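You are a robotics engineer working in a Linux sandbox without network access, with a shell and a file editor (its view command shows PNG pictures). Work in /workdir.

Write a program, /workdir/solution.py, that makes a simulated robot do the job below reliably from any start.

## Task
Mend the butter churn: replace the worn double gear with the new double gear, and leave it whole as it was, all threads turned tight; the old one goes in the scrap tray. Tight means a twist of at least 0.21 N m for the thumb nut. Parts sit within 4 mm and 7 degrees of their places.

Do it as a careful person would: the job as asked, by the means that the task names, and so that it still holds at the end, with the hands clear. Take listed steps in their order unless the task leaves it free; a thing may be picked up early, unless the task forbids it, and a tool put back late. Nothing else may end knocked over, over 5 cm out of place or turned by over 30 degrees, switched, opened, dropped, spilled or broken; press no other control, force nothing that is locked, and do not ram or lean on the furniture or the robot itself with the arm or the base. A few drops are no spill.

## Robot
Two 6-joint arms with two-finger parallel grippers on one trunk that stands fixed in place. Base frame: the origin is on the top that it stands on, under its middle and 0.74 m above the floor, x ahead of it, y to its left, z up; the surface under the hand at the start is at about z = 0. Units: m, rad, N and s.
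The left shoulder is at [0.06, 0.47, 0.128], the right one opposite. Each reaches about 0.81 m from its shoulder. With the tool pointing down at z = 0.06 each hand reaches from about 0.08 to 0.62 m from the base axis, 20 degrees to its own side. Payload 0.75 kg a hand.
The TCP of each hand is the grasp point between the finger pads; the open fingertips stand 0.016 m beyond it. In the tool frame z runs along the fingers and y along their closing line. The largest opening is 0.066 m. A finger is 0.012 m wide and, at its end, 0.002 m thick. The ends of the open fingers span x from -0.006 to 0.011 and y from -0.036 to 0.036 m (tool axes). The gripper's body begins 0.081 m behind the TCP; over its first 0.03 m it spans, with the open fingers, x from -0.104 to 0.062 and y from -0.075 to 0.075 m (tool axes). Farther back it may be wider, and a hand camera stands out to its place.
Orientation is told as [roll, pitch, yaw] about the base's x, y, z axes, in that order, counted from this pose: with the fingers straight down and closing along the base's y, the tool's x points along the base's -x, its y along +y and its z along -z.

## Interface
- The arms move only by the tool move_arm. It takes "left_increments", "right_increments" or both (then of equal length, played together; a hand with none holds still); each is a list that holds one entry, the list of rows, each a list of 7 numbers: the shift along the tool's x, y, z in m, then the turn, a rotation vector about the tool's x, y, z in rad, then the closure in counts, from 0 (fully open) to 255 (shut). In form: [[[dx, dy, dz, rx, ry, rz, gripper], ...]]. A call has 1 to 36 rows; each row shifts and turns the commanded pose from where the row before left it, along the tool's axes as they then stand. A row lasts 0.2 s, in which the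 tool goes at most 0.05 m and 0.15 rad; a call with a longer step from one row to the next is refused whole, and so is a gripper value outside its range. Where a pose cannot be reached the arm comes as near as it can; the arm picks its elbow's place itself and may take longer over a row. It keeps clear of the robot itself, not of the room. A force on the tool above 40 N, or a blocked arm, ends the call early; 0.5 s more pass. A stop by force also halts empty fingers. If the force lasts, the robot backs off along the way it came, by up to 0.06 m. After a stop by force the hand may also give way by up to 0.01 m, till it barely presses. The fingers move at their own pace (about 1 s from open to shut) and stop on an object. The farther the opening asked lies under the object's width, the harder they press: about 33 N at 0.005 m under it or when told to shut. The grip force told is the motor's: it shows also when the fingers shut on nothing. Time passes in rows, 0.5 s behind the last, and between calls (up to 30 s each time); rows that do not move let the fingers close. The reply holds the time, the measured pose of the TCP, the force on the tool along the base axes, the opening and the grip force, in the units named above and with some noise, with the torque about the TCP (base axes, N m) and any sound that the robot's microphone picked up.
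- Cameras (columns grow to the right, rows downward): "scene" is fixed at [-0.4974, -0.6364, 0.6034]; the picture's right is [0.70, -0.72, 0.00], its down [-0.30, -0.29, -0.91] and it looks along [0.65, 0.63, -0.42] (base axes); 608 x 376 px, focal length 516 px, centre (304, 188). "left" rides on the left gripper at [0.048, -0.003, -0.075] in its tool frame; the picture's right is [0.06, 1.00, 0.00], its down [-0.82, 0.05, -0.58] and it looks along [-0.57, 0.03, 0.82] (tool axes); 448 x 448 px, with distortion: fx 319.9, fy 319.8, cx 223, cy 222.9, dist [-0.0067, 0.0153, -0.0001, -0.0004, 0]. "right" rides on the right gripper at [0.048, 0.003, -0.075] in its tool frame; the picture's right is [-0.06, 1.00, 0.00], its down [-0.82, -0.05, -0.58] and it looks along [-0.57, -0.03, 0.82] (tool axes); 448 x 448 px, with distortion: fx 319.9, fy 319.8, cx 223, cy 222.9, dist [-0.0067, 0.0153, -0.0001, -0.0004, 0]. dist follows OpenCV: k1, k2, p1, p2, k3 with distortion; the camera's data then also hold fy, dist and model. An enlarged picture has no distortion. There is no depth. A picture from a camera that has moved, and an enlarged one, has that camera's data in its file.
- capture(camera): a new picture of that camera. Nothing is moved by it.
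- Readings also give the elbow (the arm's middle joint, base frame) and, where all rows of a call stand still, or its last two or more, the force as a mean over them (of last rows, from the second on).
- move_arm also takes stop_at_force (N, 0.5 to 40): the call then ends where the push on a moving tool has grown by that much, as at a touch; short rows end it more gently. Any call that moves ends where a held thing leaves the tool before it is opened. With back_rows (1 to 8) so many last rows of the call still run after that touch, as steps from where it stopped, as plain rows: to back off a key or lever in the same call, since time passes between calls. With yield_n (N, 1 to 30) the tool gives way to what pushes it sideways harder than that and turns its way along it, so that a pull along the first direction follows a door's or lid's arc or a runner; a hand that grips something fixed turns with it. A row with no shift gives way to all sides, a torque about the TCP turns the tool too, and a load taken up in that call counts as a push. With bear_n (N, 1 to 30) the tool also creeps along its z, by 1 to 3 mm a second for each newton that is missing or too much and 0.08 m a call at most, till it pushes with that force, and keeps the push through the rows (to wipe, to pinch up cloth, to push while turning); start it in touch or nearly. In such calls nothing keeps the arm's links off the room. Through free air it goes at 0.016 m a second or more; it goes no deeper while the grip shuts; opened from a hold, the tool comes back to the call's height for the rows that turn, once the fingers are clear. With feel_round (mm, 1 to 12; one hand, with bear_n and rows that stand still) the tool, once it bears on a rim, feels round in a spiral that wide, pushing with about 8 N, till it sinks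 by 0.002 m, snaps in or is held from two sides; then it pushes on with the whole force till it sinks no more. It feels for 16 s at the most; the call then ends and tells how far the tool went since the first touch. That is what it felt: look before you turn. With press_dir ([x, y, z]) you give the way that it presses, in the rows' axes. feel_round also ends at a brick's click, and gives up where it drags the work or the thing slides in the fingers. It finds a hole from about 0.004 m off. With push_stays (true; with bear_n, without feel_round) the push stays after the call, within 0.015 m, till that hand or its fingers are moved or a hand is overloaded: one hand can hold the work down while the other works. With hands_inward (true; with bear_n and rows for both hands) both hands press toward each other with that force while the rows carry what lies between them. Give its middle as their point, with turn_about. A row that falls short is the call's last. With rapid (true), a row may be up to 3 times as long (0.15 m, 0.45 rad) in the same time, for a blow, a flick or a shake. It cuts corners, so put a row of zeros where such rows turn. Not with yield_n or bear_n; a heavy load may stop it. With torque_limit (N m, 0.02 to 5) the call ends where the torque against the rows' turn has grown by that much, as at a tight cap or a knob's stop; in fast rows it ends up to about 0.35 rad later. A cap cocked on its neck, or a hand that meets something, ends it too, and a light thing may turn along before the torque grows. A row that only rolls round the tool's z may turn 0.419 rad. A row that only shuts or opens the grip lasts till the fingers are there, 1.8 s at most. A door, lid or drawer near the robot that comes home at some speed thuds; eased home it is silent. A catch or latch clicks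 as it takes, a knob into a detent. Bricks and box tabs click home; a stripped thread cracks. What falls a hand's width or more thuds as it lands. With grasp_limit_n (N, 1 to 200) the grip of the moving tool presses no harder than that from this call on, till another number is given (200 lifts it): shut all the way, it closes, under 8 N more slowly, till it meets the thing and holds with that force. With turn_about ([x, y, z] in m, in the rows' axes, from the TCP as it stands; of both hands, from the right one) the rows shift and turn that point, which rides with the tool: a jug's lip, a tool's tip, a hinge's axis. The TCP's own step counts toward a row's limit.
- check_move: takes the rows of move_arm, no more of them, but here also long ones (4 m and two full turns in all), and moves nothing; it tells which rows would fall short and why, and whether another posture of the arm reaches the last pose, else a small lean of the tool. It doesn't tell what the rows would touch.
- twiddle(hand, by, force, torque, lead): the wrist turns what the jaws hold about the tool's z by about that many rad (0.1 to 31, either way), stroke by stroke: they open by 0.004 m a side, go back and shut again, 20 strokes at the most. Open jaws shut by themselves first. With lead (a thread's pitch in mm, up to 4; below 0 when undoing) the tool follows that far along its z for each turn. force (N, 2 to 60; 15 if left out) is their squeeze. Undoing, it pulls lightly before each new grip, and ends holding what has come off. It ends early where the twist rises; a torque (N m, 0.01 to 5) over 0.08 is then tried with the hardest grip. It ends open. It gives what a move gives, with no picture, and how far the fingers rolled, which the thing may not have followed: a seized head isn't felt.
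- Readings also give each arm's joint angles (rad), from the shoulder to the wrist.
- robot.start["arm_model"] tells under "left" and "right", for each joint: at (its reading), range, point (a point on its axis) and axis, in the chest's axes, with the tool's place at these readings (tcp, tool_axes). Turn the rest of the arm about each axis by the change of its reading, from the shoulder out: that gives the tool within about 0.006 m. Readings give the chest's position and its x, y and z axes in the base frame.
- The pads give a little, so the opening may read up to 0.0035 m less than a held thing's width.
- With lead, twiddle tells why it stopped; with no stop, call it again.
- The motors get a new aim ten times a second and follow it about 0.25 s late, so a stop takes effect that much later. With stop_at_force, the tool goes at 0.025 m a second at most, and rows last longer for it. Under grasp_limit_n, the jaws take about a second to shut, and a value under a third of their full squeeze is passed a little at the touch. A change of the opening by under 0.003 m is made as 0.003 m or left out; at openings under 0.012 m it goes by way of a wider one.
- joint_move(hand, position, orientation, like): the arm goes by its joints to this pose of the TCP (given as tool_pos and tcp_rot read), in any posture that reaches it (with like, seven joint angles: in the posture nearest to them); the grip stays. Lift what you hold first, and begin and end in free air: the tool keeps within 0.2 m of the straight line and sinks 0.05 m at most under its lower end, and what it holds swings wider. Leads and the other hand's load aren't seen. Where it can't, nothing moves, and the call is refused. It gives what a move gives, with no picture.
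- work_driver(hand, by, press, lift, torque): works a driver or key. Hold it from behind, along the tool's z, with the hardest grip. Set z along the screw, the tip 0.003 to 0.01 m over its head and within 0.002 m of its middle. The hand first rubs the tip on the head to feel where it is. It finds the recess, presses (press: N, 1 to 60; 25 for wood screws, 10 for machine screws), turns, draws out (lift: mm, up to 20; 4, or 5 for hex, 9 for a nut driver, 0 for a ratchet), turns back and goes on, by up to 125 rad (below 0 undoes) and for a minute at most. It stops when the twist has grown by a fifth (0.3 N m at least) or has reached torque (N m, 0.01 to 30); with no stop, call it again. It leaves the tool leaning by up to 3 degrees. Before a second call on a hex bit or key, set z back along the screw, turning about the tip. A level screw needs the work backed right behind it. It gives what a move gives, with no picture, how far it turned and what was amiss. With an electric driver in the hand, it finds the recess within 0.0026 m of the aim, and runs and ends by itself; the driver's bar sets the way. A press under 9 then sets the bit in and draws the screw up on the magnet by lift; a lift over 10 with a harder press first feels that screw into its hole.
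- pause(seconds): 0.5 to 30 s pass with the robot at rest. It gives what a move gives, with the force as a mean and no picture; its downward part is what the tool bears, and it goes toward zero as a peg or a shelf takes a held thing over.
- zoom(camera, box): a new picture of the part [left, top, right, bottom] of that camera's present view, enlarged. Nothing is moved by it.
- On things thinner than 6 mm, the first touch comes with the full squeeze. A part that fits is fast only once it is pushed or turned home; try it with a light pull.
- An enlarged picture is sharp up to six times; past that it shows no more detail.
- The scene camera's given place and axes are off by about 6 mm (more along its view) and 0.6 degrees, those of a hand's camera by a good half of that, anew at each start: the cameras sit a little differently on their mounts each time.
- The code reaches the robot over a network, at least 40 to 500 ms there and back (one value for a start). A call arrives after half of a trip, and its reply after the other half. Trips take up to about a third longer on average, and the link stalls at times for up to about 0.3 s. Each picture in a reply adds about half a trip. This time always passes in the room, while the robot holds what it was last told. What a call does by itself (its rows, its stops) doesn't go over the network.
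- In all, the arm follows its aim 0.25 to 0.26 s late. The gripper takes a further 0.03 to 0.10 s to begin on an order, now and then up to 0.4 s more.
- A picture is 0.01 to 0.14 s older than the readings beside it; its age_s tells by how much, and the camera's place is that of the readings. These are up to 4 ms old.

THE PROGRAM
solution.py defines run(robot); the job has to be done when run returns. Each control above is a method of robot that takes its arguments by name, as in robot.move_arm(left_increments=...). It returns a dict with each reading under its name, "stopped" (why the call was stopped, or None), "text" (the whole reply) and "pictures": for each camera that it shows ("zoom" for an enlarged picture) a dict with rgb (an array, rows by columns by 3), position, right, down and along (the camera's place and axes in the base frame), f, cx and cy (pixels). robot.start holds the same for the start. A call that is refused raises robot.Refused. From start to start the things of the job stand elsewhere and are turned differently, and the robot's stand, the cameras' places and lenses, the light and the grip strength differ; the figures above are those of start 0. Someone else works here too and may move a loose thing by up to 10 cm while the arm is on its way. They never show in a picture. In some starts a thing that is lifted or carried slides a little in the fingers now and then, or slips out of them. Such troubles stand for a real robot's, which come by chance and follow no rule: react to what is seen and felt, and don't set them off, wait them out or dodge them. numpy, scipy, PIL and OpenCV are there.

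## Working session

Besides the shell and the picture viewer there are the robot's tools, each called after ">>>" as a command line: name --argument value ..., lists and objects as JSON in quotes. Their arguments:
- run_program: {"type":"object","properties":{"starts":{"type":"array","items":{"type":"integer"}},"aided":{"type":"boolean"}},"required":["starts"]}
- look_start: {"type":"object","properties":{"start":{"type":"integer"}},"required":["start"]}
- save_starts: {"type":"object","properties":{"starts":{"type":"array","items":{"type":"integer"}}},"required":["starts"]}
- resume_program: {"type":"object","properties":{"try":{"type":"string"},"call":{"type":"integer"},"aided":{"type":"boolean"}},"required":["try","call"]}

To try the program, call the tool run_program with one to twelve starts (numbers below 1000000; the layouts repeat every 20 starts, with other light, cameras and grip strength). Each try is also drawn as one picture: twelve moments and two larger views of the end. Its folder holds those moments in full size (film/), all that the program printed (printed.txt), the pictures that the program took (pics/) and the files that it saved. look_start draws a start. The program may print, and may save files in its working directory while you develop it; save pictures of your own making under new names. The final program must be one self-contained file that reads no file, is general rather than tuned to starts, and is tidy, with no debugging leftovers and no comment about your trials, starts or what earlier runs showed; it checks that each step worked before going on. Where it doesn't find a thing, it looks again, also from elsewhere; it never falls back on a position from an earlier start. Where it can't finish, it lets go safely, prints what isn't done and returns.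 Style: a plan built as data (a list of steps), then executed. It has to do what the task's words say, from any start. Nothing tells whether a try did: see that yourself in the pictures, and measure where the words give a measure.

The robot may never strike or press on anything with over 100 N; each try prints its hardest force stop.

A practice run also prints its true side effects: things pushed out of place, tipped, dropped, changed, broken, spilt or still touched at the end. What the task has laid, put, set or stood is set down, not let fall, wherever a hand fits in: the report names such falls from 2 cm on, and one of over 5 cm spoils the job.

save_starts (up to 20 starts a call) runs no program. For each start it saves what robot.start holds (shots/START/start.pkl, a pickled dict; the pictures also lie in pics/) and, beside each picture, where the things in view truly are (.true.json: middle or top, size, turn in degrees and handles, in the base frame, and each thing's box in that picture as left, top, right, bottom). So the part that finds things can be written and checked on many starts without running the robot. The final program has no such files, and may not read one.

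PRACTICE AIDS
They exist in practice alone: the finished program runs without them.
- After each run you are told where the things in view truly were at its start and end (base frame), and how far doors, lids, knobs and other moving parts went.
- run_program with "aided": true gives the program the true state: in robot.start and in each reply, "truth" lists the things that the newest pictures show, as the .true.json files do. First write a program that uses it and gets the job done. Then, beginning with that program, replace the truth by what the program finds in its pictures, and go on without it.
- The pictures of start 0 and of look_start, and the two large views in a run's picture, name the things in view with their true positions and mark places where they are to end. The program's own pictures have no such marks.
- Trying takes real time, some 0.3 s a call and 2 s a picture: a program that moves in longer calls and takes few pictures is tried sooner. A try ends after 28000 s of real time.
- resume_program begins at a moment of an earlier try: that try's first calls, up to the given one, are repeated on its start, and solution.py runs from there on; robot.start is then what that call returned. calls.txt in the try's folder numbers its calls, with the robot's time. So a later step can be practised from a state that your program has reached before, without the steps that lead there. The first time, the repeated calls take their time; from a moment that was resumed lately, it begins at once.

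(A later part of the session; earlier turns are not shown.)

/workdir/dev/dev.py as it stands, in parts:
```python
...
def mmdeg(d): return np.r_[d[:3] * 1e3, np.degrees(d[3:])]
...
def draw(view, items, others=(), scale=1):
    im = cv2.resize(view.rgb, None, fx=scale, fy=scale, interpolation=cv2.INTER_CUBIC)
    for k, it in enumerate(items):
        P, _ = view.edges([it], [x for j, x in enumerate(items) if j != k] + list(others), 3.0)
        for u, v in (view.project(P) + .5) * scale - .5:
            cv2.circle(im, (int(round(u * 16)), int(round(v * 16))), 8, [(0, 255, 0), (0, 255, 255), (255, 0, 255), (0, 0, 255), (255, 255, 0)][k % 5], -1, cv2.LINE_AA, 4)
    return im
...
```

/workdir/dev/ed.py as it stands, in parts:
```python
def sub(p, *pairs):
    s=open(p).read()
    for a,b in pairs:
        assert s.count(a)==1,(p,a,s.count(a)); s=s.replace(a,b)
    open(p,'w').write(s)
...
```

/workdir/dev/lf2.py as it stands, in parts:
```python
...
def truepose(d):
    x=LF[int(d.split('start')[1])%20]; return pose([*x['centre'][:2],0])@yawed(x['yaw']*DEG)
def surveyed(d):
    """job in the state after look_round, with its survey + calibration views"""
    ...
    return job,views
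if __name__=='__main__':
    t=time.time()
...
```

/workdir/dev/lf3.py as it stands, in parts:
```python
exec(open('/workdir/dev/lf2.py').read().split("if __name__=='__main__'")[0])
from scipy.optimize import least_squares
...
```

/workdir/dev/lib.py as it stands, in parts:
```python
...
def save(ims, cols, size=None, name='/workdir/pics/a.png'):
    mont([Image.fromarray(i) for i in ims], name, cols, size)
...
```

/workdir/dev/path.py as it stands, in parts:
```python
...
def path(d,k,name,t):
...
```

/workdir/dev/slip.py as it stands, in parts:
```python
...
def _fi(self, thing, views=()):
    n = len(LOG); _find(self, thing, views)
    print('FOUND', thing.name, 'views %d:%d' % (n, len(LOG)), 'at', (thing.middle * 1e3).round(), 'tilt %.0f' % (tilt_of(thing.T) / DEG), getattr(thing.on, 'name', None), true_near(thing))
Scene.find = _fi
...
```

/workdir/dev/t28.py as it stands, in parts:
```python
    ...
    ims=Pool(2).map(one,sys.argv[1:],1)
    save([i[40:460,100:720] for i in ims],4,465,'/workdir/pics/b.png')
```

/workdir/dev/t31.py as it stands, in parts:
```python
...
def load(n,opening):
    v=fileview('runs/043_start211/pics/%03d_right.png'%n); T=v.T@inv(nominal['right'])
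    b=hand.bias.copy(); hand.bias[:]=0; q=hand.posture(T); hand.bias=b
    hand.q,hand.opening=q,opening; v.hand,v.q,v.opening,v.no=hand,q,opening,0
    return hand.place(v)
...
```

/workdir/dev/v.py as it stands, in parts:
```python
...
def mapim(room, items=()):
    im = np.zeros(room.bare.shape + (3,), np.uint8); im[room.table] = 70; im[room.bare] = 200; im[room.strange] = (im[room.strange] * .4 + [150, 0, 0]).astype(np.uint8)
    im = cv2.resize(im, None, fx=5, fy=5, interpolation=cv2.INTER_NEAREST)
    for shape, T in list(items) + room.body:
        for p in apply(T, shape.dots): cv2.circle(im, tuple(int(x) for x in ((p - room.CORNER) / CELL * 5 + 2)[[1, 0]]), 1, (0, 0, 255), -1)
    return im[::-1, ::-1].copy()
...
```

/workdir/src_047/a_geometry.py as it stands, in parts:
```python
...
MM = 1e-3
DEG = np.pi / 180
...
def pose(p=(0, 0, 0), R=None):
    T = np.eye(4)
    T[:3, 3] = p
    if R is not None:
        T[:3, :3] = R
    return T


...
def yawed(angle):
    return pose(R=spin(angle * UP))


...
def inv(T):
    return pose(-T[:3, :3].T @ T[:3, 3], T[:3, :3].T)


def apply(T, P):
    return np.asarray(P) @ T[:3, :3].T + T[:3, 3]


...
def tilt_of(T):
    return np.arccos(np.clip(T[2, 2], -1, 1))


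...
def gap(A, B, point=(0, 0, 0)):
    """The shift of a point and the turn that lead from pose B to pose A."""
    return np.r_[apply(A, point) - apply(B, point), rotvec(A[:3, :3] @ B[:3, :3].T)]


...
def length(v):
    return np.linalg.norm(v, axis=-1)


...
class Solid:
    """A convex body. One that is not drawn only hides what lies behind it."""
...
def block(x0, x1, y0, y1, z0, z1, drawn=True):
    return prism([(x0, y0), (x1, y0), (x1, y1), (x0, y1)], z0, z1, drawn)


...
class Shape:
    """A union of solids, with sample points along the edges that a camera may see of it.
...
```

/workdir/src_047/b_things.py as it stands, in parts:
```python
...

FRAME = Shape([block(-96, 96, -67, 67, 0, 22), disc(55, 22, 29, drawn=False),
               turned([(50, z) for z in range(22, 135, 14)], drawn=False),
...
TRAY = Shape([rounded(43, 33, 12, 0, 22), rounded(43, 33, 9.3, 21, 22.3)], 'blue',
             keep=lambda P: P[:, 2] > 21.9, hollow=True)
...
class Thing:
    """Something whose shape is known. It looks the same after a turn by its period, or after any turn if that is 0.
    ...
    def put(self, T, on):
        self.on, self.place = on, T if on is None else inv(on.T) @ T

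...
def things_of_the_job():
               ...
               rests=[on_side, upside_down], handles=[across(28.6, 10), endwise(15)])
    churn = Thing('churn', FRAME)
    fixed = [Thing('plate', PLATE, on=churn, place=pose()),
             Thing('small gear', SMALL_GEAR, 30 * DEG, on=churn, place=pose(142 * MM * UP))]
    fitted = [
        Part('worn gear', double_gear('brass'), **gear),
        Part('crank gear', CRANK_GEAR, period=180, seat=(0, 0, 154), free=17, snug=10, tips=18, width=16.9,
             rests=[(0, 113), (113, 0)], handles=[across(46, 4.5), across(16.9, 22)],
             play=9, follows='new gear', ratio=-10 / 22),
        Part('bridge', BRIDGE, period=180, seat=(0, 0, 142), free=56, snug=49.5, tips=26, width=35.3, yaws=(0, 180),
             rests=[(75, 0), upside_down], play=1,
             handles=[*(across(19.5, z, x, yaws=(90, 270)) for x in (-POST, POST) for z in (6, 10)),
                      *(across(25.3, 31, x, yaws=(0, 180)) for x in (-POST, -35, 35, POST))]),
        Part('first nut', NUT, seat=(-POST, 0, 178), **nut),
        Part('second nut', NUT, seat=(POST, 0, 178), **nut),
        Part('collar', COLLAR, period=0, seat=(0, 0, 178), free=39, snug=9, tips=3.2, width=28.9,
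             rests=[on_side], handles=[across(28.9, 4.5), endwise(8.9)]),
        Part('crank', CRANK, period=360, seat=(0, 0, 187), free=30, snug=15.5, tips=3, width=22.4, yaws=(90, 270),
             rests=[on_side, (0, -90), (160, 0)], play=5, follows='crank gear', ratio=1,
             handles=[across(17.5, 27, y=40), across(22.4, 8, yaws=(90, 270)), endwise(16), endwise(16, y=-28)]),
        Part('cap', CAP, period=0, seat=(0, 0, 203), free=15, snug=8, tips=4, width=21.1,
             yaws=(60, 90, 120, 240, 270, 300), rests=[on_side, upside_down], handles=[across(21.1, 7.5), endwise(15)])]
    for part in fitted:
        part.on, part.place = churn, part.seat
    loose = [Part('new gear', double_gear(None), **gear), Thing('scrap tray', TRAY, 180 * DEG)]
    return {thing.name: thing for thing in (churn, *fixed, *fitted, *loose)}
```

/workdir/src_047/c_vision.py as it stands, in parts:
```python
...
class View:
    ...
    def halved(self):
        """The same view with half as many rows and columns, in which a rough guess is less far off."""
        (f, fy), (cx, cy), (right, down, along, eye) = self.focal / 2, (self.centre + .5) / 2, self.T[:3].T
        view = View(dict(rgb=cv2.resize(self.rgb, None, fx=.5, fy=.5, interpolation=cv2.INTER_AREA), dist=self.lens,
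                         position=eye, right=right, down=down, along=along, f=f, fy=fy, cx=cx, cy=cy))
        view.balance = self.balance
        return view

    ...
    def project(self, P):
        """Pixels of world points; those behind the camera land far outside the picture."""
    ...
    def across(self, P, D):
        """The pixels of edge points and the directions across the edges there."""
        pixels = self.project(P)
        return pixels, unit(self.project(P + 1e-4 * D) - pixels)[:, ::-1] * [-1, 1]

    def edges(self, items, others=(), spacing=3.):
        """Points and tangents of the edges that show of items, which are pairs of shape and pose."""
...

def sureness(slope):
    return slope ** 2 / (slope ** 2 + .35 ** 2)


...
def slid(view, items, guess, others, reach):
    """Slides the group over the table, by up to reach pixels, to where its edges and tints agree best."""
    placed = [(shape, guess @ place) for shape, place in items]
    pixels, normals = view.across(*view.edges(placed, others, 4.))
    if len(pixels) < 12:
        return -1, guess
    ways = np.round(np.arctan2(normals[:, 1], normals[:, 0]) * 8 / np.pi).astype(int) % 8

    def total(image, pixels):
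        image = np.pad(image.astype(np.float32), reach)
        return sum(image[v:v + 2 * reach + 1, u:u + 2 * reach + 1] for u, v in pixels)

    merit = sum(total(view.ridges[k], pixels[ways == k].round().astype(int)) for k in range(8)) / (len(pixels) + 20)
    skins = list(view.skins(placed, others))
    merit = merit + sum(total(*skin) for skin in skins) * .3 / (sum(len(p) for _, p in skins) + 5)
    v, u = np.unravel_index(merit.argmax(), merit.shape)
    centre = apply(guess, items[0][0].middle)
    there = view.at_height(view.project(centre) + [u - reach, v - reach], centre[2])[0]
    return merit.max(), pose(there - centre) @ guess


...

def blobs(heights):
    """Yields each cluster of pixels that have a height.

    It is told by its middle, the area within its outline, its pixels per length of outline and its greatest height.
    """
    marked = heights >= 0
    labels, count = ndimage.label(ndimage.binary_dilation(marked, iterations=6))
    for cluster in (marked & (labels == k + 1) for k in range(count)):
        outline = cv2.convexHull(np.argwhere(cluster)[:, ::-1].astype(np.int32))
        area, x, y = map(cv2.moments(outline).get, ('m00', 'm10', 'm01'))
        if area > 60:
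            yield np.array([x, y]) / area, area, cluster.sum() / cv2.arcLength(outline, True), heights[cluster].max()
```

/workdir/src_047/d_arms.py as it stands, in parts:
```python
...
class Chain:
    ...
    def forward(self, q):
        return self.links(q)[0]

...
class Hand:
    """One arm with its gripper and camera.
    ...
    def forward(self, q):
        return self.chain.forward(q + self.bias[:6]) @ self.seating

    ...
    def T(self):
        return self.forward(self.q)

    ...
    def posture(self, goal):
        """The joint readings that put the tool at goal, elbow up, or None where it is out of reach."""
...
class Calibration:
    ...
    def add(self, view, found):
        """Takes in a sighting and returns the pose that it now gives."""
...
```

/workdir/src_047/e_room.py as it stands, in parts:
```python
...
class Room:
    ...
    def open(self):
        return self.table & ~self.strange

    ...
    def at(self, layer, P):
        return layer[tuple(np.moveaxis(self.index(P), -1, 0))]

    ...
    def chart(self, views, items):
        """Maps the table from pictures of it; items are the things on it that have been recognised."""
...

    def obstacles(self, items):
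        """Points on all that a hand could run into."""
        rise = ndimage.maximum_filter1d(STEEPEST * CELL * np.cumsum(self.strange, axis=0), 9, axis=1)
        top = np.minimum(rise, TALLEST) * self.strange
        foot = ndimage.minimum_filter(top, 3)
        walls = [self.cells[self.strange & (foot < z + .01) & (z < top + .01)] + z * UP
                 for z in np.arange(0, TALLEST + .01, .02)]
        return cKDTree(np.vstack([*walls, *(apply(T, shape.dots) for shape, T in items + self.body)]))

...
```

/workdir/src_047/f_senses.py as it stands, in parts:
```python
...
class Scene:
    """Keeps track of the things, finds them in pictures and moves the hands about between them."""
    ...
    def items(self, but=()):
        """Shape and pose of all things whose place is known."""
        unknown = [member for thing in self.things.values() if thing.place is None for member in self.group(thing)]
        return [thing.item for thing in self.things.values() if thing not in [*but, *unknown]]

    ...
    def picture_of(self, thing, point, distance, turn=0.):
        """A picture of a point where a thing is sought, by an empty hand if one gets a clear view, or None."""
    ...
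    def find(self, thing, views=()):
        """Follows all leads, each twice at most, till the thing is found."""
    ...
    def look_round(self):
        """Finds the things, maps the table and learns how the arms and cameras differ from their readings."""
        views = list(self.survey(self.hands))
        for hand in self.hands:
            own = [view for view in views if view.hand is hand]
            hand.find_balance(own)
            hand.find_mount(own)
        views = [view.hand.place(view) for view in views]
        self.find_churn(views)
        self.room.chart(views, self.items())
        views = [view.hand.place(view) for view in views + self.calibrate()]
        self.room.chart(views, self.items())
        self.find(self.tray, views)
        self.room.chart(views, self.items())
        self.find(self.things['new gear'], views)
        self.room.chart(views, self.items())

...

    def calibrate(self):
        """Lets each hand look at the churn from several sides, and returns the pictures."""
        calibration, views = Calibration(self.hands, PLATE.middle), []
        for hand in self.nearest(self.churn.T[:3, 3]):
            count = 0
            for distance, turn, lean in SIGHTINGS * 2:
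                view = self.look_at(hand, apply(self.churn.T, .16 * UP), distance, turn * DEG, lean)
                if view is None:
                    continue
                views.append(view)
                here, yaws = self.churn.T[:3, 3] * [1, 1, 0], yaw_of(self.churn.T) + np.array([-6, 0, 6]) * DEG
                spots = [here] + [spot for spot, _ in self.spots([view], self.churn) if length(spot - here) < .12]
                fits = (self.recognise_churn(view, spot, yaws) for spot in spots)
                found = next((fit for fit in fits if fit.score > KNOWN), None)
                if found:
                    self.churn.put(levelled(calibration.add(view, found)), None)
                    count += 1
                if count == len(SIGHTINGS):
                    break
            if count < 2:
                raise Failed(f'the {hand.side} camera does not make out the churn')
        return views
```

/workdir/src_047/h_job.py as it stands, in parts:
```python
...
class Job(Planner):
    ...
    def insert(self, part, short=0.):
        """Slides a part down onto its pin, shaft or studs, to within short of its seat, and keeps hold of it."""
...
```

```bash
cd /workdir; cp final_043.py solution.py; sed -n '/== probe/,$p' runs/048_start220/out.txt | cut -c1-900
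```

```text
== probe from call 52
  PATH
     [ 1.4   0.37  1.56 -0.01  1.23 -1.4 ] [133.19 -29.19  81.36]
     [ 1.4   0.32  1.46 -0.01  1.37 -1.4 ] [133.19 -29.19 131.36]
     [ 1.4   0.31  1.4  -0.01  1.45 -1.17] [133.15 -29.18 156.36]
     [ 1.4   0.31  1.4  -0.01  1.45 -0.69] [133.09 -29.13 156.36]
     [ 1.4   0.31  1.4  -0.01  1.45 -0.22] [133.06 -29.06 156.36]
     [ 1.35  0.24  1.47 -0.01  1.45  0.02] [147.86 -50.77 165.15]
     [ 1.27  0.1   1.61 -0.01  1.44  0.02] [171.84 -97.1  178.9 ]
     [ 1.18 -0.03  1.75 -0.01  1.44  0.02] [ 188.06 -145.78  187.28]
     [ 1.1  -0.17  1.89 -0.01  1.44  0.02] [ 196.51 -195.09  190.13]
     [ 1.01 -0.3   2.03 -0.01  1.44  0.02] [ 197.56 -243.39  187.37]
     [ 0.93 -0.44  2.17 -0.01  1.43  0.02] [ 191.89 -289.17  179.03]
     [ 0.84 -0.57  2.31 -0.01  1.43  0.02] [ 180.49 -331.12  165.24]
     [ 0.8  -0.64  2.38 -0.01  1.43  0.02] [ 173.02 -350.31  156.36]
  CHECK 31 1.69 {'stopped': None, 'text': 'every row is in reach', 'every row is in reach': '', 'truth': [{'name': 'churn frame', 'centre': [0.046, -0.198, 0.096], 'size': [0.194, 0.136, 0.191], 'yaw': -58.0, 'tilt': 0, 'foot_top_z': [0.0, 0.191]}, {'name': 'churn jar', 'centre': [0.046, -0.198, 0.078], 'size': [0.1, 0.1, 0.111], 'yaw': -58.0, 'tilt': 0, 'foot_top_z': [0.022, 0.133]}, {'name': 'churn paddle', 'centre': [0.046, -0.198, 0.094], 'size': [0.069, 0.069, 0.135], 'yaw': -58.0, 'tilt': 0, 'foot_top_z': [0.027, 0.162]}, {'name': 'gear plate', 'centre': [0.046, -0.198, 0.148], 'size': [0.17, 0.112, 0.028], 'yaw': -58.0, 'tilt': 0, 'foot_top_z': [0.134, 0.162]}, {'name': 'small gear', 'centre': [0.046, -0.198, 0.148], 'size': [0.027, 0.027, 0.012], 'yaw': -58.0, 'tilt': 0, 'foot_top_z': [0.142, 0.154]}, {'name': 'new double gear', 'centre': [0.123, -0.028, 0.011],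 'size': [0.043, 0
    r #54 t143 travel<look_at<picture_of p [ 169.68 -347.96  157.96] r0.04 miss [-3.34  2.35  1.6   0.86 -0.48  0.16] F [1.2 2.4 0.7] Mz -0.01 w66.0 
  see[24] churn False 0.92/126 change [0. 0. 0. 0. 0. 0.] tilt 0.9 z 2.8
  PATH
     [ 0.82 -0.66  2.38 -0.    1.42  0.04] [ 169.68 -347.96  157.96]
     [ 0.76 -0.62  2.36 -0.    1.41 -0.42] [ 183.67 -348.71  158.46]
     [ 0.7  -0.58  2.33 -0.01  1.4  -0.88] [ 198.08 -350.66  158.57]
     [ 0.64 -0.54  2.31 -0.01  1.39 -1.34] [ 212.8  -353.88  158.27]
     [ 0.61 -0.52  2.3  -0.01  1.38 -1.57] [ 220.24 -355.97  156.36]
     [ 0.61 -0.52  2.3  -0.01  1.38 -1.57] [ 220.24 -355.97  156.36]
  CHECK 17 0.29 {'stopped': None, 'text': 'every row is in reach', 'every row is in reach': '', 'truth': [{'name': 'churn frame', 'centre': [0.046, -0.198, 0.096], 'size': [0.194, 0.136, 0.191], 'yaw': -58.0, 'tilt': 0, 'foot_top_z': [0.0, 0.191]}, {'name': 'churn jar', 'centre': [0.046, -0.198, 0.078], 'size': [0.1, 0.1, 0.111], 'yaw': -58.0, 'tilt': 0, 'foot_top_z': [0.022, 0.133]}, {'name': 'churn paddle', 'centre': [0.046, -0.198, 0.094], 'size': [0.069, 0.069, 0.135], 'yaw': -58.0, 'tilt': 0, 'foot_top_z': [0.027, 0.162]}, {'name': 'gear plate', 'centre': [0.046, -0.198, 0.148], 'size': [0.17, 0.112, 0.028], 'yaw': -58.0, 'tilt': 0, 'foot_top_z': [0.134, 0.162]}, {'name': 'small gear', 'centre': [0.046, -0.198, 0.148], 'size': [0.027, 0.027, 0.012], 'yaw': -58.0, 'tilt': 0, 'foot_top_z': [0.142, 0.154]}, {'name': 'new double gear', 'centre': [0.123, -0.028, 0.011], 'size': [0.043, 0
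    r #57 t148 travel<look_at<picture_of p [ 221.45 -359.34  155.95] r-1.59 miss [ 1.21 -3.37 -0.41 -0.17  0.2   0.13] F [0.  0.5 1.2] Mz 0.01 w66.0 
  see[25] churn True 0.90/379 change [-2.98 -2.32 -3.19 -0.18 -0.18  0.73] tilt 0.7 z -0.4
  PATH
     [ 0.59 -0.52  2.3  -0.01  1.38 -1.59] [ 221.45 -359.34  156.36]
     [ 0.65 -0.52  2.3  -0.01  1.38 -1.13] [ 215.54 -350.17  156.36]
     [ 0.7  -0.52  2.3  -0.01  1.38 -0.68] [ 209.14 -341.3   156.36]
     [ 0.75 -0.51  2.3  -0.01  1.38 -0.23] [ 202.28 -332.78  156.37]
     [ 0.81 -0.51  2.3  -0.01  1.38  0.23] [ 194.95 -324.64  156.37]
     [ 0.86 -0.51  2.3  -0.    1.38  0.68] [ 187.19 -316.91  156.36]
     [ 0.92 -0.51  2.3  -0.    1.38  1.13] [ 179.   -309.63  156.36]
     [ 0.97 -0.51  2.29 -0.    1.37  1.59] [ 170.39 -302.82  156.36]
     [ 0.97 -0.51  2.29 -0.    1.37  1.59] [ 170.39 -302.82  156.36]
  CHECK 30 0.27 {'stopped': None, 'text': 'every row is in reach', 'every row is in reach': '', 'truth': [{'name': 'churn frame', 'centre': [0.046, -0.198, 0.096], 'size': [0.194, 0.136, 0.191], 'yaw': -58.0, 'tilt': 0, 'foot_top_z': [0.0, 0.191]}, {'name': 'churn jar', 'centre': [0.046, -0.198, 0.078], 'size': [0.1, 0.1, 0.111], 'yaw': -58.0, 'tilt': 0, 'foot_top_z': [0.022, 0.133]}, {'name': 'churn paddle', 'centre': [0.046, -0.198, 0.094], 'size': [0.069, 0.069, 0.135], 'yaw': -58.0, 'tilt': 0, 'foot_top_z': [0.027, 0.162]}, {'name': 'gear plate', 'centre': [0.046, -0.198, 0.148], 'size': [0.17, 0.112, 0.028], 'yaw': -58.0, 'tilt': 0, 'foot_top_z': [0.134, 0.162]}, {'name': 'small gear', 'centre': [0.046, -0.198, 0.148], 'size': [0.027, 0.027, 0.012], 'yaw': -58.0, 'tilt': 0, 'foot_top_z': [0.142, 0.154]}, {'name': 'new double gear', 'centre': [0.123, -0.028, 0.011], 'size': [0.043, 0
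    r #60 t155 travel<look_at<picture_of p [ 169.34 -301.29  156.05] r1.59 miss [-1.05  1.53 -0.31  0.04  0.3  -0.07] F [-0.4  0.  -0.3] Mz -0.01 w66.0 
  see[26] churn False 0.00/0 0.00/0 change [0. 0. 0. 0. 0. 0.] tilt 0.7 z -0.4
  PATH
     [ 0.98 -0.5   2.29  0.    1.38  1.59] [ 169.34 -301.29  156.36]
     [ 0.95 -0.49  2.28  0.    1.37  1.13] [ 175.81 -301.23  156.56]
     [ 0.92 -0.48  2.27 -0.    1.37  0.66] [ 182.36 -301.42  156.72]
     [ 0.9  -0.46  2.26 -0.    1.36  0.19] [ 189.   -301.86  156.83]
     [ 0.87 -0.45  2.25 -0.    1.36 -0.27] [ 195.73 -302.55  156.89]
     [ 0.85 -0.44  2.24 -0.    1.36 -0.74] [ 202.54 -303.48  156.9 ]
     [ 0.82 -0.43  2.23 -0.    1.35 -1.21] [ 209.44 -304.65  156.87]
     [ 0.79 -0.41  2.22 -0.    1.35 -1.68] [ 216.41 -306.03  156.78]
     [ 0.77 -0.4   2.21 -0.    1.35 -2.14] [ 223.43 -307.63  156.65]
     [ 0.74 -0.39  2.2  -0.    1.34 -2.61] [ 230.48 -309.45  156.47]
     [ 0.73 -0.38  2.2  -0.01  1.34 -2.84] [ 234.01 -310.44  156.36]
  CHECK 40 0.30 {'stopped': None, 'text': 'every row is in reach', 'every row is in reach': '', 'truth': [{'name': 'churn frame', 'centre': [0.046, -0.198, 0.096], 'size': [0.194, 0.136, 0.191], 'yaw': -58.0, 'tilt': 0, 'foot_top_z': [0.0, 0.191]}, {'name': 'churn jar', 'centre': [0.046, -0.198, 0.078], 'size': [0.1, 0.1, 0.111], 'yaw': -58.0, 'tilt': 0, 'foot_top_z': [0.022, 0.133]}, {'name': 'churn paddle', 'centre': [0.046, -0.198, 0.094], 'size': [0.069, 0.069, 0.135], 'yaw': -58.0, 'tilt': 0, 'foot_top_z': [0.027, 0.162]}, {'name': 'gear plate', 'centre': [0.046, -0.198, 0.148], 'size': [0.17, 0.112, 0.028], 'yaw': -58.0, 'tilt': 0, 'foot_top_z': [0.134, 0.162]}, {'name': 'small gear', 'centre': [0.046, -0.198, 0.148], 'size': [0.027, 0.027, 0.012], 'yaw': -58.0, 'tilt': 0, 'foot_top_z':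 [0.142, 0.154]}, {'name': 'new double gear', 'centre': [0.123, -0.028, 0.011], 'size': [0.043, 0
    r #64 t165 travel<look_at<picture_of p [ 234.38 -311.31  157.04] r-2.84 miss [ 0.36 -0.87  0.68 -0.32 -0.26 -0.16] F [-1.6 -2.3 -0.8] Mz -0.03 w66.0 
  see[27] churn False 0.95/140 change [0. 0. 0. 0. 0. 0.] tilt 0.7 z -0.4
   done True real 23 cpu 0
```

```bash
cd /workdir && cat runs/047_start220/pics/386_right.json; echo; cat > dev/t33.py <<'E'
exec(open('/workdir/dev/lf2.py').read().split("if __name__=='__main__'")[0])
job,views=surveyed('runs/048_start220')
h=job.hands[1]
b=job.things['bridge']
for n,p,y in (('cap',(.16,-.17),0),('crank',(.179,-.13),-110),('collar',(.159,-.072),0),('first nut',(.219,-.091),0),('second nut',(.199,-.042),0)): job.things[n].put(pose([*p,0])@yawed(y*DEG),None)
def follow(self,path,**how):
    print('path',len(path),how); 
    for q in path[::3]+[path[-1]]: print('  ',q,self.forward(q)[:3,3]*1e3,'tilt %.0f'%(180-tilt_of(self.forward(q))/DEG))
    self.q=path[-1]; print('eye',(self.chain.forward(self.q)@mount)[:3,3],(self.chain.forward(self.q)@mount)[:3,2]); return True
st=pickle.load(open('runs/048_start220/start.pkl','rb')); h0=Hand(type('R',(),dict(start=st)),'right'); mount=h0.mount
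Hand.follow=follow; Hand.look=lambda self: 1; Scene.see=lambda *a: True
job.busy=h
dist=.115+.7*length(np.ptp(b.shape.corners[:,:2],axis=0))
for z in (.1,.16,.22):
    print('=====',z)
    b.put(pose([.19,-.31,z])@yawed(-108*DEG),None); b.missing=True
    h.q=h.posture(b.T@b.grips[0].T); h.q=h.posture(b.T@b.grips[1].T) if h.q is None else h.q
    for side in (0,80*DEG): job.picture_of(b,np.array([.19,-.31,.018]),dist,side)
E
python3 dev/t33.py
```

```text
{"position": [0.1768, -0.3665, 0.1429], "right": [-0.9606, 0.2776, 0.0065], "down": [0.2341, 0.797, 0.5568], "along": [0.1494, 0.5364, -0.8306], "f": 319.9, "cx": 223.0, "cy": 222.9, "fy": 319.8, "dist": [-0.0067, 0.0153, -0.0001, -0.0004, 0], "model": "radial", "age_s": 0.109}
===== 0.1
path 15 {}
   [ 0.87 -0.49  2.3  -0.    1.36  2.78] [ 189.04 -312.95  152.99] tilt 0
   [ 0.87 -0.54  2.16 -0.    1.54  2.55] [ 185.92 -316.06  203.36] tilt 0
   [ 0.88 -0.58  2.18 -0.    1.56  1.86] [ 176.66 -325.41  204.05] tilt 0
   [ 0.88 -0.63  2.21 -0.01  1.58  1.18] [ 167.56 -334.83  204.14] tilt 0
   [ 0.89 -0.67  2.24 -0.01  1.6   0.49] [ 158.68 -344.32  203.64] tilt 0
   [ 0.9  -0.7   2.26 -0.01  1.61  0.03] [ 152.91 -350.66  202.99] tilt 0
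eye [ 0.12 -0.39  0.28] [ 0.39  0.4  -0.83]
path 13 {}
   [ 0.9  -0.7   2.26 -0.01  1.61  0.03] [ 152.91 -350.66  202.99] tilt 0
   [ 0.85 -0.63  2.21 -0.01  1.58 -0.65] [ 172.92 -339.06  205.01] tilt 0
   [ 0.8  -0.55  2.16 -0.01  1.55 -1.32] [ 194.7  -328.82  205.32] tilt 0
   [ 0.75 -0.47  2.11 -0.01  1.52 -2.  ] [ 218.09 -320.15  203.87] tilt 0
   [ 0.73 -0.42  2.23 -0.01  1.35 -2.23] [ 226.2  -317.65  156.36] tilt 0
   [ 0.73 -0.42  2.23 -0.01  1.35 -2.23] [ 226.2  -317.65  156.36] tilt 0
eye [ 0.27 -0.33  0.23] [-0.57  0.12 -0.81]
===== 0.16
path 22 {}
   [ 0.87 -0.52  2.07 -0.    1.61  2.78] [ 189.05 -312.95  226.99] tilt 0
   [ 0.85 -0.54  2.   -0.    1.69  2.33] [ 188.17 -319.71  252.66] tilt 1
   [ 0.82 -0.59  2.02  0.    1.69  1.65] [ 186.45 -329.61  253.3 ] tilt 2
   [ 0.79 -0.63  2.05  0.    1.69  0.97] [ 184.28 -339.24  253.51] tilt 3
   [ 0.76 -0.67  2.07  0.01  1.68  0.3 ] [ 181.73 -348.59  253.29] tilt 5
   [ 0.73 -0.71  2.1   0.01  1.68 -0.38] [ 178.88 -357.61  252.64] tilt 6
   [ 0.71 -0.75  2.2   0.01  1.6  -0.83] [ 176.86 -363.42  226.99] tilt 7
   [ 0.71 -0.76  2.42  0.01  1.38 -0.83] [ 176.86 -363.42  161.42] tilt 7
   [ 0.71 -0.76  2.42  0.01  1.38 -0.83] [ 176.86 -363.42  161.42] tilt 7
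eye [ 0.17 -0.42  0.23] [ 0.1   0.63 -0.77]
path 8 {}
   [ 0.71 -0.76  2.42  0.01  1.38 -0.83] [ 176.86 -363.42  161.42] tilt 7
   [ 0.71 -0.75  2.17  0.01  1.63 -0.83] [ 176.86 -363.42  236.42] tilt 7
   [ 0.71 -0.76  2.34  0.01  1.47 -0.83] [ 176.86 -363.42  186.42] tilt 7
   [ 0.71 -0.76  2.42  0.01  1.38 -0.83] [ 176.86 -363.42  161.42] tilt 7
eye [ 0.17 -0.42  0.23] [ 0.1   0.63 -0.77]
===== 0.22
path 53 {}
   [ 0.87 -0.51  1.94 -0.    1.73  2.78] [ 189.04 -312.95  262.  ] tilt 0
   [ 0.87 -0.45  1.64 -0.    1.97  2.78] [ 189.04 -312.95  337.  ] tilt 0
   [ 0.66 -0.46  1.66  0.01  1.98  2.79] [ 210.7  -345.28  334.97] tilt 1
   [ 0.45 -0.48  1.68  0.03  1.99  2.8 ] [ 224.93 -379.74  332.94] tilt 2
   [ 0.25 -0.5   1.7   0.05  2.    2.81] [ 231.82 -414.71  330.92] tilt 4
   [ 0.04 -0.51  1.72  0.06  2.02  2.82] [ 231.73 -448.72  328.9 ] tilt 5
   [-0.17 -0.53  1.74  0.08  2.03  2.83] [ 225.35 -480.48  326.88] tilt 6
   [-0.37 -0.55  1.76  0.1   2.04  2.84] [ 213.56 -508.93  324.86] tilt 7
   [-0.58 -0.57  1.78  0.11  2.05  2.85] [ 197.4  -533.24  322.85] tilt 8
   [-0.79 -0.58  1.8   0.13  2.06  2.86] [ 178.   -552.89  320.84] tilt 10
   [-1.   -0.6   1.82  0.15  2.08  2.87] [ 156.53 -567.62  318.83] tilt 11
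   [-1.2  -0.62  1.84  0.16  2.09  2.88] [ 134.1  -577.44  316.82] tilt 12
   [-1.41 -0.63  1.85  0.18  2.1   2.89] [ 111.74 -582.58  314.81] tilt 13
   [-1.62 -0.65  1.87  0.2   2.11  2.9 ] [  90.33 -583.48  312.8 ] tilt 14
   [-1.83 -0.67  1.89  0.21  2.12  2.9 ] [  70.6  -580.73  310.78] tilt 16
   [-2.03 -0.68  1.91  0.23  2.14  2.91] [  53.05 -575.    308.77] tilt 17
   [-2.1  -0.74  2.12  0.2   2.14  2.87] [  55.86 -545.29  265.2 ] tilt 23
   [-2.1  -0.76  2.38  0.16  2.14  2.81] [  71.38 -506.08  211.18] tilt 35
   [-2.1  -0.75  2.43  0.16  2.09  2.8 ] [  71.87 -504.96  196.27] tilt 36
eye [ 0.04 -0.57  0.23] [ 0.39  0.85 -0.36]
path 15 {}
   [-2.1  -0.76  2.35  0.16  2.14  2.82] [  69.31 -510.86  217.09] tilt 34
   [-2.1  -0.73  2.08  0.2   2.14  2.88] [  54.18 -550.25  272.77] tilt 22
   [-2.08 -0.68  1.91  0.34  2.14  2.73] [  63.21 -582.69  314.44] tilt 21
   [-2.07 -0.71  2.13  0.35  2.14  2.44] [  81.   -558.17  268.7 ] tilt 29
   [-2.07 -0.72  2.38  0.28  2.14  2.33] [  89.68 -517.27  214.03] tilt 40
   [-2.07 -0.71  2.47  0.26  2.1   2.3 ] [  92.44 -507.91  191.43] tilt 43
eye [ 0.07 -0.58  0.23] [ 0.18  0.88 -0.43]
```

```bash
cd /workdir && cat dev/ed.py; sed -n 1,110p src/a_geometry.py
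```

```text
def sub(p, *pairs):
    s=open(p).read()
    for a,b in pairs:
        assert s.count(a)==1,(p,a,s.count(a)); s=s.replace(a,b)
    open(p,'w').write(s)
def cut(p, start, end, new):
    s=open(p).read(); a=s.index(start); b=s.index(end,a) if end else len(s)
    open(p,'w').write(s[:a]+new+s[b:])
"""Mends the butter churn: takes it apart down to the worn double gear, swaps that and puts it together again.

The hand cameras find each thing by fitting the edges of its known shape. The same fits tell how far the arms'
readings are off, and every part is looked at before it is taken, while it is carried and after it is let go.
The order of the work is PLAN, at the end of the file.
"""
from contextlib import suppress
from dataclasses import dataclass, replace
from functools import cached_property
from itertools import chain, islice, product

import cv2
import numpy as np
from scipy import ndimage
from scipy.spatial import ConvexHull, cKDTree
from scipy.spatial.transform import Rotation

MM = 1e-3
DEG = np.pi / 180
UP = np.array([0., 0., 1.])
FINGERS_DOWN = np.diag([-1., 1., -1.])


class Failed(Exception):
    """A step did not work and cannot be put right where it went wrong."""


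class Lost(Failed):
    """A thing has been searched for everywhere in vain."""


# ---------------------------------------------------------------- poses (4 x 4 matrices)

def pose(p=(0, 0, 0), R=None):
    T = np.eye(4)
    T[:3, 3] = p
    if R is not None:
        T[:3, :3] = R
    return T


def spin(v):
    return cv2.Rodrigues(np.array(v, float))[0]


def rotvec(R):
    return Rotation.from_matrix(R).as_rotvec()


def yawed(angle):
    return pose(R=spin(angle * UP))


def raised(T, height):
    return pose(height * UP) @ T


def backed(tool, distance):
    return tool @ pose(-distance * UP)


def inv(T):
    return pose(-T[:3, :3].T @ T[:3, 3], T[:3, :3].T)


def apply(T, P):
    return np.asarray(P) @ T[:3, :3].T + T[:3, 3]


def yaw_of(T):
    return np.arctan2(T[1, 0] - T[0, 1], T[0, 0] + T[1, 1])


def bearing(v):
    return np.arctan2(v[1], v[0])


def tilt_of(T):
    return np.arccos(np.clip(T[2, 2], -1, 1))


def levelled(T, z=0.):
    return pose([T[0, 3], T[1, 3], z]) @ yawed(yaw_of(T))


def righted(T, pivot):
    """The pose without its tilt, turned about a point of its own."""
    return pose(apply(T, pivot)) @ yawed(yaw_of(T)) @ pose(-pivot)


def wrapped(angle, period=2 * np.pi):
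    return (angle + period / 2) % period - period / 2


def gap(A, B, point=(0, 0, 0)):
    """The shift of a point and the turn that lead from pose B to pose A."""
    return np.r_[apply(A, point) - apply(B, point), rotvec(A[:3, :3] @ B[:3, :3].T)]


def apart(A, B):
    """How far two poses of a hand are from each other, with a turn counted at a hand's length."""
    return length(gap(A, B) * [1, 1, 1, .1, .1, .1])


def nudged(T, d, pivot):
    return pose(pivot + d[:3], spin(d[3:])) @ pose(-pivot) @ T


def length(v):
    return np.linalg.norm(v, axis=-1)
```

```bash
cd /workdir && python3 - <<'E'
import sys; sys.path.insert(0,'dev')
from ed import *
sub('src/b_things.py',
('''FRAME = Shape([block(-96''','''def standing_card(half_width, foot, top, back):
    """A board that leans over a flat base, given by three points of its side; the room between them is filled in."""
    board = Solid([(x, y + thick, z) for x in (-half_width, half_width) for y, z in (foot, top) for thick in (0, .5)])
    corners, n = np.add([foot, top, back], [(2, 1), (0, -2), (-2, 1)]), 24
    filling = [(x, *np.array([i, j, n - i - j]) @ corners / n)
               for k, x in enumerate(np.linspace(1 - half_width, half_width - 1, 35))
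               for i in range(n + 1) for j in range(n + 1 - i) if k in (0, 34) or 0 in (i, j)]
    return Shape([board, block(-half_width, half_width, foot[0] + 3, back[0], 1.2, 1.5), Solid(filling, drawn=False)])


LEAFLET = standing_card(209, (-93, 2), (57, 263), (96.5, 2))
FRAME = Shape([block(-96'''),
('''Thing('scrap tray', TRAY, 180 * DEG)]''','''Thing('scrap tray', TRAY, 180 * DEG),
             Thing('leaflet', LEAFLET)]'''))
sub('src/c_vision.py',
('''def blobs(heights):''','''def shuffled(views, shape, guess, others, steps):
    """Of the poses that these steps over the table lead to, the one whose edges show best in all views, and how well."""
    moves, merit, count = np.array([guess @ pose([x, y, 0]) @ yawed(yaw) for x, y, yaw in steps]), 0, 200
    for view in views:
        P, D = view.edges([(shape, guess)], others + view.fingers, 12.)
        if len(P) > 10:
            rough, ways = view.halved(), ridge_ways(view.across(P, D)[1])
            moved = np.einsum('kij,nj->kni', moves[:, :3, :3], apply(inv(guess), P)) + moves[:, None, :3, 3]
            u, v = rough.project(moved.reshape(-1, 3)).round().astype(int).clip(0, rough.size - 1).T
            merit += np.array(rough.ridges)[np.tile(ways, len(moves)), v, u].reshape(len(moves), -1).sum(1)
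            count += len(P)
    return moves[np.argmax(merit)], np.max(merit) / count


def blobs(heights):'''),
('''    ways = np.round(np.arctan2(normals[:, 1], normals[:, 0]) * 8 / np.pi).astype(int) % 8
''','''    ways = ridge_ways(normals)
'''),
('''def sureness(slope):''','''def ridge_ways(normals):
    return np.round(np.arctan2(normals[:, 1], normals[:, 0]) * 8 / np.pi).astype(int) % 8


def sureness(slope):'''))
sub('src/e_room.py',
('''    def obstacles(self, items):''','''    def stand_of(self, shape, yaws):
        """The pose in which a shape's foot covers no bare table and has bare table before it and at its sides."""
        x, y, _ = shape.corners.max(0)
        under = np.array(list(product(np.linspace(-x, x, 15), np.linspace(-y, y, 7), [0]))) * .95
        round_it = np.array([*product(np.linspace(-x, x, 15), [-y - .025], [0]),
                             *product((-x - .025, x + .025), np.linspace(-y, 0, 5), [0])])
        spots, stands = self.cells[::2, ::2][self.table[::2, ::2]], []
        for yaw in yaws:
            inside, outside = (self.at(self.bare, spots[:, None] + apply(yawed(yaw), P)).mean(1)
                               for P in (under, round_it))
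            merit = outside - 4 * inside
            stands.append((merit.max(), pose(spots[merit.argmax()]) @ yawed(yaw)))
        return max(stands, key=lambda stand: stand[0])[1]

    def obstacles(self, items):'''))
sub('src/f_senses.py',
('''        self.room.chart(views, self.items())
        self.find(self.tray, views)''','''        self.room.chart(views, self.items())
        self.find_leaflet(views)
        self.find(self.tray, views)'''),
('''    def calibrate(self):''','''    def find_leaflet(self, views):
        """Makes out just where the leaflet stands. Failing that, it is given the wide berth of a strange thing."""
        T = self.room.stand_of(LEAFLET, np.arange(-135, -44, 3) * DEG)
        for shift, turn in ((6 * MM, 1.2 * DEG), (2 * MM, .4 * DEG)):
            steps = np.array(list(product(range(-6, 7), repeat=3))) * [shift, shift, turn]
            T, merit = shuffled(views, LEAFLET, T, self.items() + self.room.body, steps)
        self.merit = merit
        if merit > .05:
            self.things['leaflet'].put(T, None)
            self.room.chart(views, self.items())

    def calibrate(self):'''))
E
cat > dev/lf4.py <<'E'
exec(open('/workdir/dev/lf2.py').read().split("if __name__=='__main__'")[0])
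def one(d):
    try: job,views=surveyed(d)
    except Exception as e: print(d,'skip',repr(e)[:60]); return
    views=[v for v in views if 'survey' in v.who or 'calibrate' in v.who]
    for n in ('scrap tray','new gear'): job.things[n].place=None
    job.room.chart(views,job.items()); T=truepose(d); t=time.time()
    S=job.room.stand_of(LEAFLET,np.arange(-135,-44,3)*DEG)
    job.find_leaflet(views); F=job.things['leaflet'].place
    e=lambda A: 'none' if A is None else mmdeg(gap(inv(T)@A,pose()))[[0,1,5]].round(1)
    print(d[5:],len(views),'rough',e(S),'fine',e(F),'merit %.3f'%job.merit,'%.1fs'%(time.time()-t),'strange',job.room.strange.sum(),flush=True)
    return mapim(job.room,job.items())
if __name__=='__main__':
    from multiprocessing import Pool
    ims=[i for i in Pool(2).map(one,sys.argv[1:],1) if i is not None]
    save([i[::2,::2] for i in ims[:16]],4,400,'/workdir/pics/b.png')
E
time python3 dev/lf4.py runs/042_start* runs/039_start12* runs/040_start12* runs/048_start220
```

```text
042_start145 20 rough [ 0.3  3.  -2. ] fine [2.2 5.  0.8] merit 0.260 4.2s strange 381
042_start146 20 rough [-6.5  1.7  0. ] fine [-6.5  3.7  1.2] merit 0.311 4.3s strange 396
042_start147 20 rough [ 6.8 -3.4  0. ] fine [-1.2 -3.3  0.8] merit 0.274 3.9s strange 992
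042_start148 20 rough [ 6.2  1.1 -2. ] fine [ 8.  -2.9 -0. ] merit 0.274 3.8s strange 402
042_start149 20 rough [ 4.  -1.1 -1. ] fine [0.1 4.9 0.6] merit 0.298 3.6s strange 396
042_start152 20 rough [ 0.3  4.  -1. ] fine [-5.7 12.1  1.4] merit 0.270 3.7s strange 407
042_start153 20 rough [ -1.8 -11.9  -1. ] fine [ 0.3 -5.9 -0.2] merit 0.277 4.1s strange 378
042_start154 20 rough [-5.5  8.7  0. ] fine [-1.5 -3.3  0.4] merit 0.280 3.7s strange 396
042_start159 20 rough [-8.4 -3.  -1. ] fine [-0.4 -3.1  0.6] merit 0.310 3.4s strange 390
042_start158 20 rough [ 5.8  7.2 -1. ] fine [-4.3 -0.5  1.4] merit 0.304 4.0s strange 642
039_start120 20 rough [ 5.5  3.9 -3. ] fine [-6.9  0.5  1.8] merit 0.316 3.5s strange 745
039_start124 20 rough [ 1.  -0.2 -3. ] fine [ 0.6 -4.2  0.2] merit 0.287 3.5s strange 413
039_start125 20 rough [ 2.  22.9 -2. ] fine [1.4 6.9 0.8] merit 0.250 3.8s strange 403
040_start121 20 rough [ 6.4 -2.   0. ] fine [0.4 4.  0.4] merit 0.305 3.9s strange 380
040_start122 20 rough [-12.1  -7.8  -1. ] fine [-6.  -1.9  1.4] merit 0.286 3.9s strange 458
040_start123 20 rough [ 3.4 10.7  0. ] fine [ 1.4 -1.3 -0.4] merit 0.313 3.8s strange 400
048_start220 20 rough [5.5 3.9 0. ] fine [-6.6 -0.1  1.6] merit 0.301 2.2s strange 484
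real	0m45.608s
user	1m25.724s
sys	0m1.836s
```

```bash
cd /workdir && time python3 dev/lf4.py runs/033_start* runs/032_start* runs/029_start* runs/025_start7* runs/025_start85 runs/026_* runs/034_* runs/037_* runs/038_* runs/040_start13* runs/041_* runs/024_start6* | awk '{print}' ; cat > dev/lf5.py <<'E'
exec(open('/workdir/dev/lf2.py').read().split("if __name__=='__main__'")[0])
ims=[]
for d in sys.argv[1:]:
    job,views=surveyed(d); job.room.chart(views,job.items()); job.find_leaflet(views[:20]); T=job.things['leaflet'].T
    steps = np.array(list(product(range(-6, 7), repeat=3))) * [2*MM, 2*MM, .4*DEG]
    print(job.merit,[round(shuffled(views[:20],LEAFLET,T@pose([x,y,0])@yawed(a*DEG),job.items()[:-1],steps)[1],3) for x,y,a in ((.06,0,0),(0,.04,0),(0,-.04,0),(0,0,12),(.1,.03,5),(-.05,.03,0))])
    for k in (4,6,7,8): ims.append(draw(views[k],[(LEAFLET,T)],views[k].fingers))
save(ims,4,400)
E
python3 dev/lf5.py runs/042_start152 runs/039_start125
```

```text
033_start103 20 rough [ 3.4 10.7  0. ] fine [ 3.4  0.7 -0.4] merit 0.301 3.1s strange 392
033_start102 20 rough [-12.1  -7.8   2. ] fine [-8.3 -1.7  1.6] merit 0.251 3.2s strange 468
033_start97 20 rough [14.2  6.3  0. ] fine [2.2 4.3 0.8] merit 0.303 3.4s strange 335
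033_start106 20 rough [13.1  5.8  0. ] fine [-6.9  3.8  1.2] merit 0.289 3.5s strange 405
033_start98 20 rough [ 5.8  7.2 -1. ] fine [-2.3 -0.7  1. ] merit 0.277 3.4s strange 655
033_start99 20 rough [-8.4 -3.  -1. ] fine [ 1.6 -5.2  0.6] merit 0.294 3.4s strange 398
032_start96 20 rough [9.8 4.  2. ] fine [ 2.1 -6.2  0.4] merit 0.276 4.0s strange 764
032_start93 22 rough [ -1.8 -11.9  -4. ] fine [ 2.6 -8.3 -0.4] merit 0.303 4.4s strange 417
029_start92 20 rough [ 0.3  4.  -1. ] fine [-7.6 10.   1.4] merit 0.294 3.7s strange 436
029_start90 20 rough [ 4.   2.1 -5. ] fine [ 1.4 -1.9 -0.6] merit 0.292 4.1s strange 381
025_start71 20 rough [-6.9  1.1 -3. ] fine [ 3.4  6.8 -0.2] merit 0.301 4.1s strange 380
025_start72 20 rough [ 0.3  4.  -1. ] fine [-5.6 10.1  1.4] merit 0.285 4.1s strange 413
025_start85 20 rough [ 0.3  3.  -2. ] fine [2.5 7.  0.8] merit 0.275 3.3s strange 403
025_start73 20 rough [ -1.8 -11.9  -4. ] fine [ 0.6 -7.9 -0.4] merit 0.290 3.7s strange 395
026_start88 20 rough [ 6.2  1.1 -2. ] fine [ 8.  -2.9 -0. ] merit 0.268 3.1s strange 404
026_start94 20 rough [-5.5  8.7 -3. ] fine [ 1.9 -5.6 -0.2] merit 0.279 3.2s strange 390
034_start107 20 rough [ 6.8 -3.4  0. ] fine [-1.2 -3.3  0.8] merit 0.283 4.1s strange 458
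034_start108 20 rough [6.2 1.1 1. ] fine [ 8.3 -2.9 -0.6] merit 0.286 4.0s strange 416
037_start116 20 rough [ 9.8  4.  -4. ] fine [ 1.  -5.5 -0. ] merit 0.286 4.2s strange 838
037_start115 20 rough [  5.1 -12.6   2. ] fine [ 2.7 -2.6  0. ] merit 0.269 4.3s strange 383
038_start118 20 rough [-14.2   6.5  -1. ] fine [-4.3 -1.7  1.4] merit 0.305 3.6s strange 600
038_start114 20 rough [-5.5  8.7  0. ] fine [ 0.5 -3.3  0. ] merit 0.269 3.5s strange 413
040_start130 20 rough [4.  2.1 1. ] fine [ 2.1 -1.9 -0.2] merit 0.273 3.5s strange 393
040_start131 20 rough [12.8 -2.   0. ] fine [0.8 6.  0.4] merit 0.301 3.8s strange 388
041_start126 20 rough [-6.5  1.7  0. ] fine [-6.5  3.7  1.2] merit 0.321 4.0s strange 392
040_start137 20 rough [-5.6  3.2  0. ] fine [0.4 5.2 1.2] merit 0.284 4.3s strange 368
041_start128 20 rough [26.  -1.6 -2. ] fine [ 8.1 -3.  -0.4] merit 0.292 4.3s strange 418
041_start127 20 rough [ 6.8 -3.4  0. ] fine [-1.2 -3.4  0.4] merit 0.305 4.8s strange 676
041_start129 20 rough [-16.   -0.7  -1. ] fine [-1.9  5.1  1. ] merit 0.285 3.5s strange 376
024_start60 20 rough [-14.3   0.8   3. ] fine [-6.4  3.1  1.8] merit 0.263 4.1s strange 479
024_start65 20 rough [ 0.3  3.  -5. ] fine [2.8 6.4 0.6] merit 0.238 4.1s strange 416
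024_start68 20 rough [26.  -1.6  1. ] fine [ 8.  -2.   0.2] merit 0.219 3.8s strange 401
0.26973748 [np.float32(0.141), np.float32(0.036), np.float32(0.027), np.float32(0.094), np.float32(0.065), np.float32(0.021)]
0.24983172 [np.float32(0.135), np.float32(0.014), np.float32(0.0), np.float32(0.059), np.float32(0.065), np.float32(0.006)]
real	1m23.933s
user	2m41.049s
sys	0m3.833s
```

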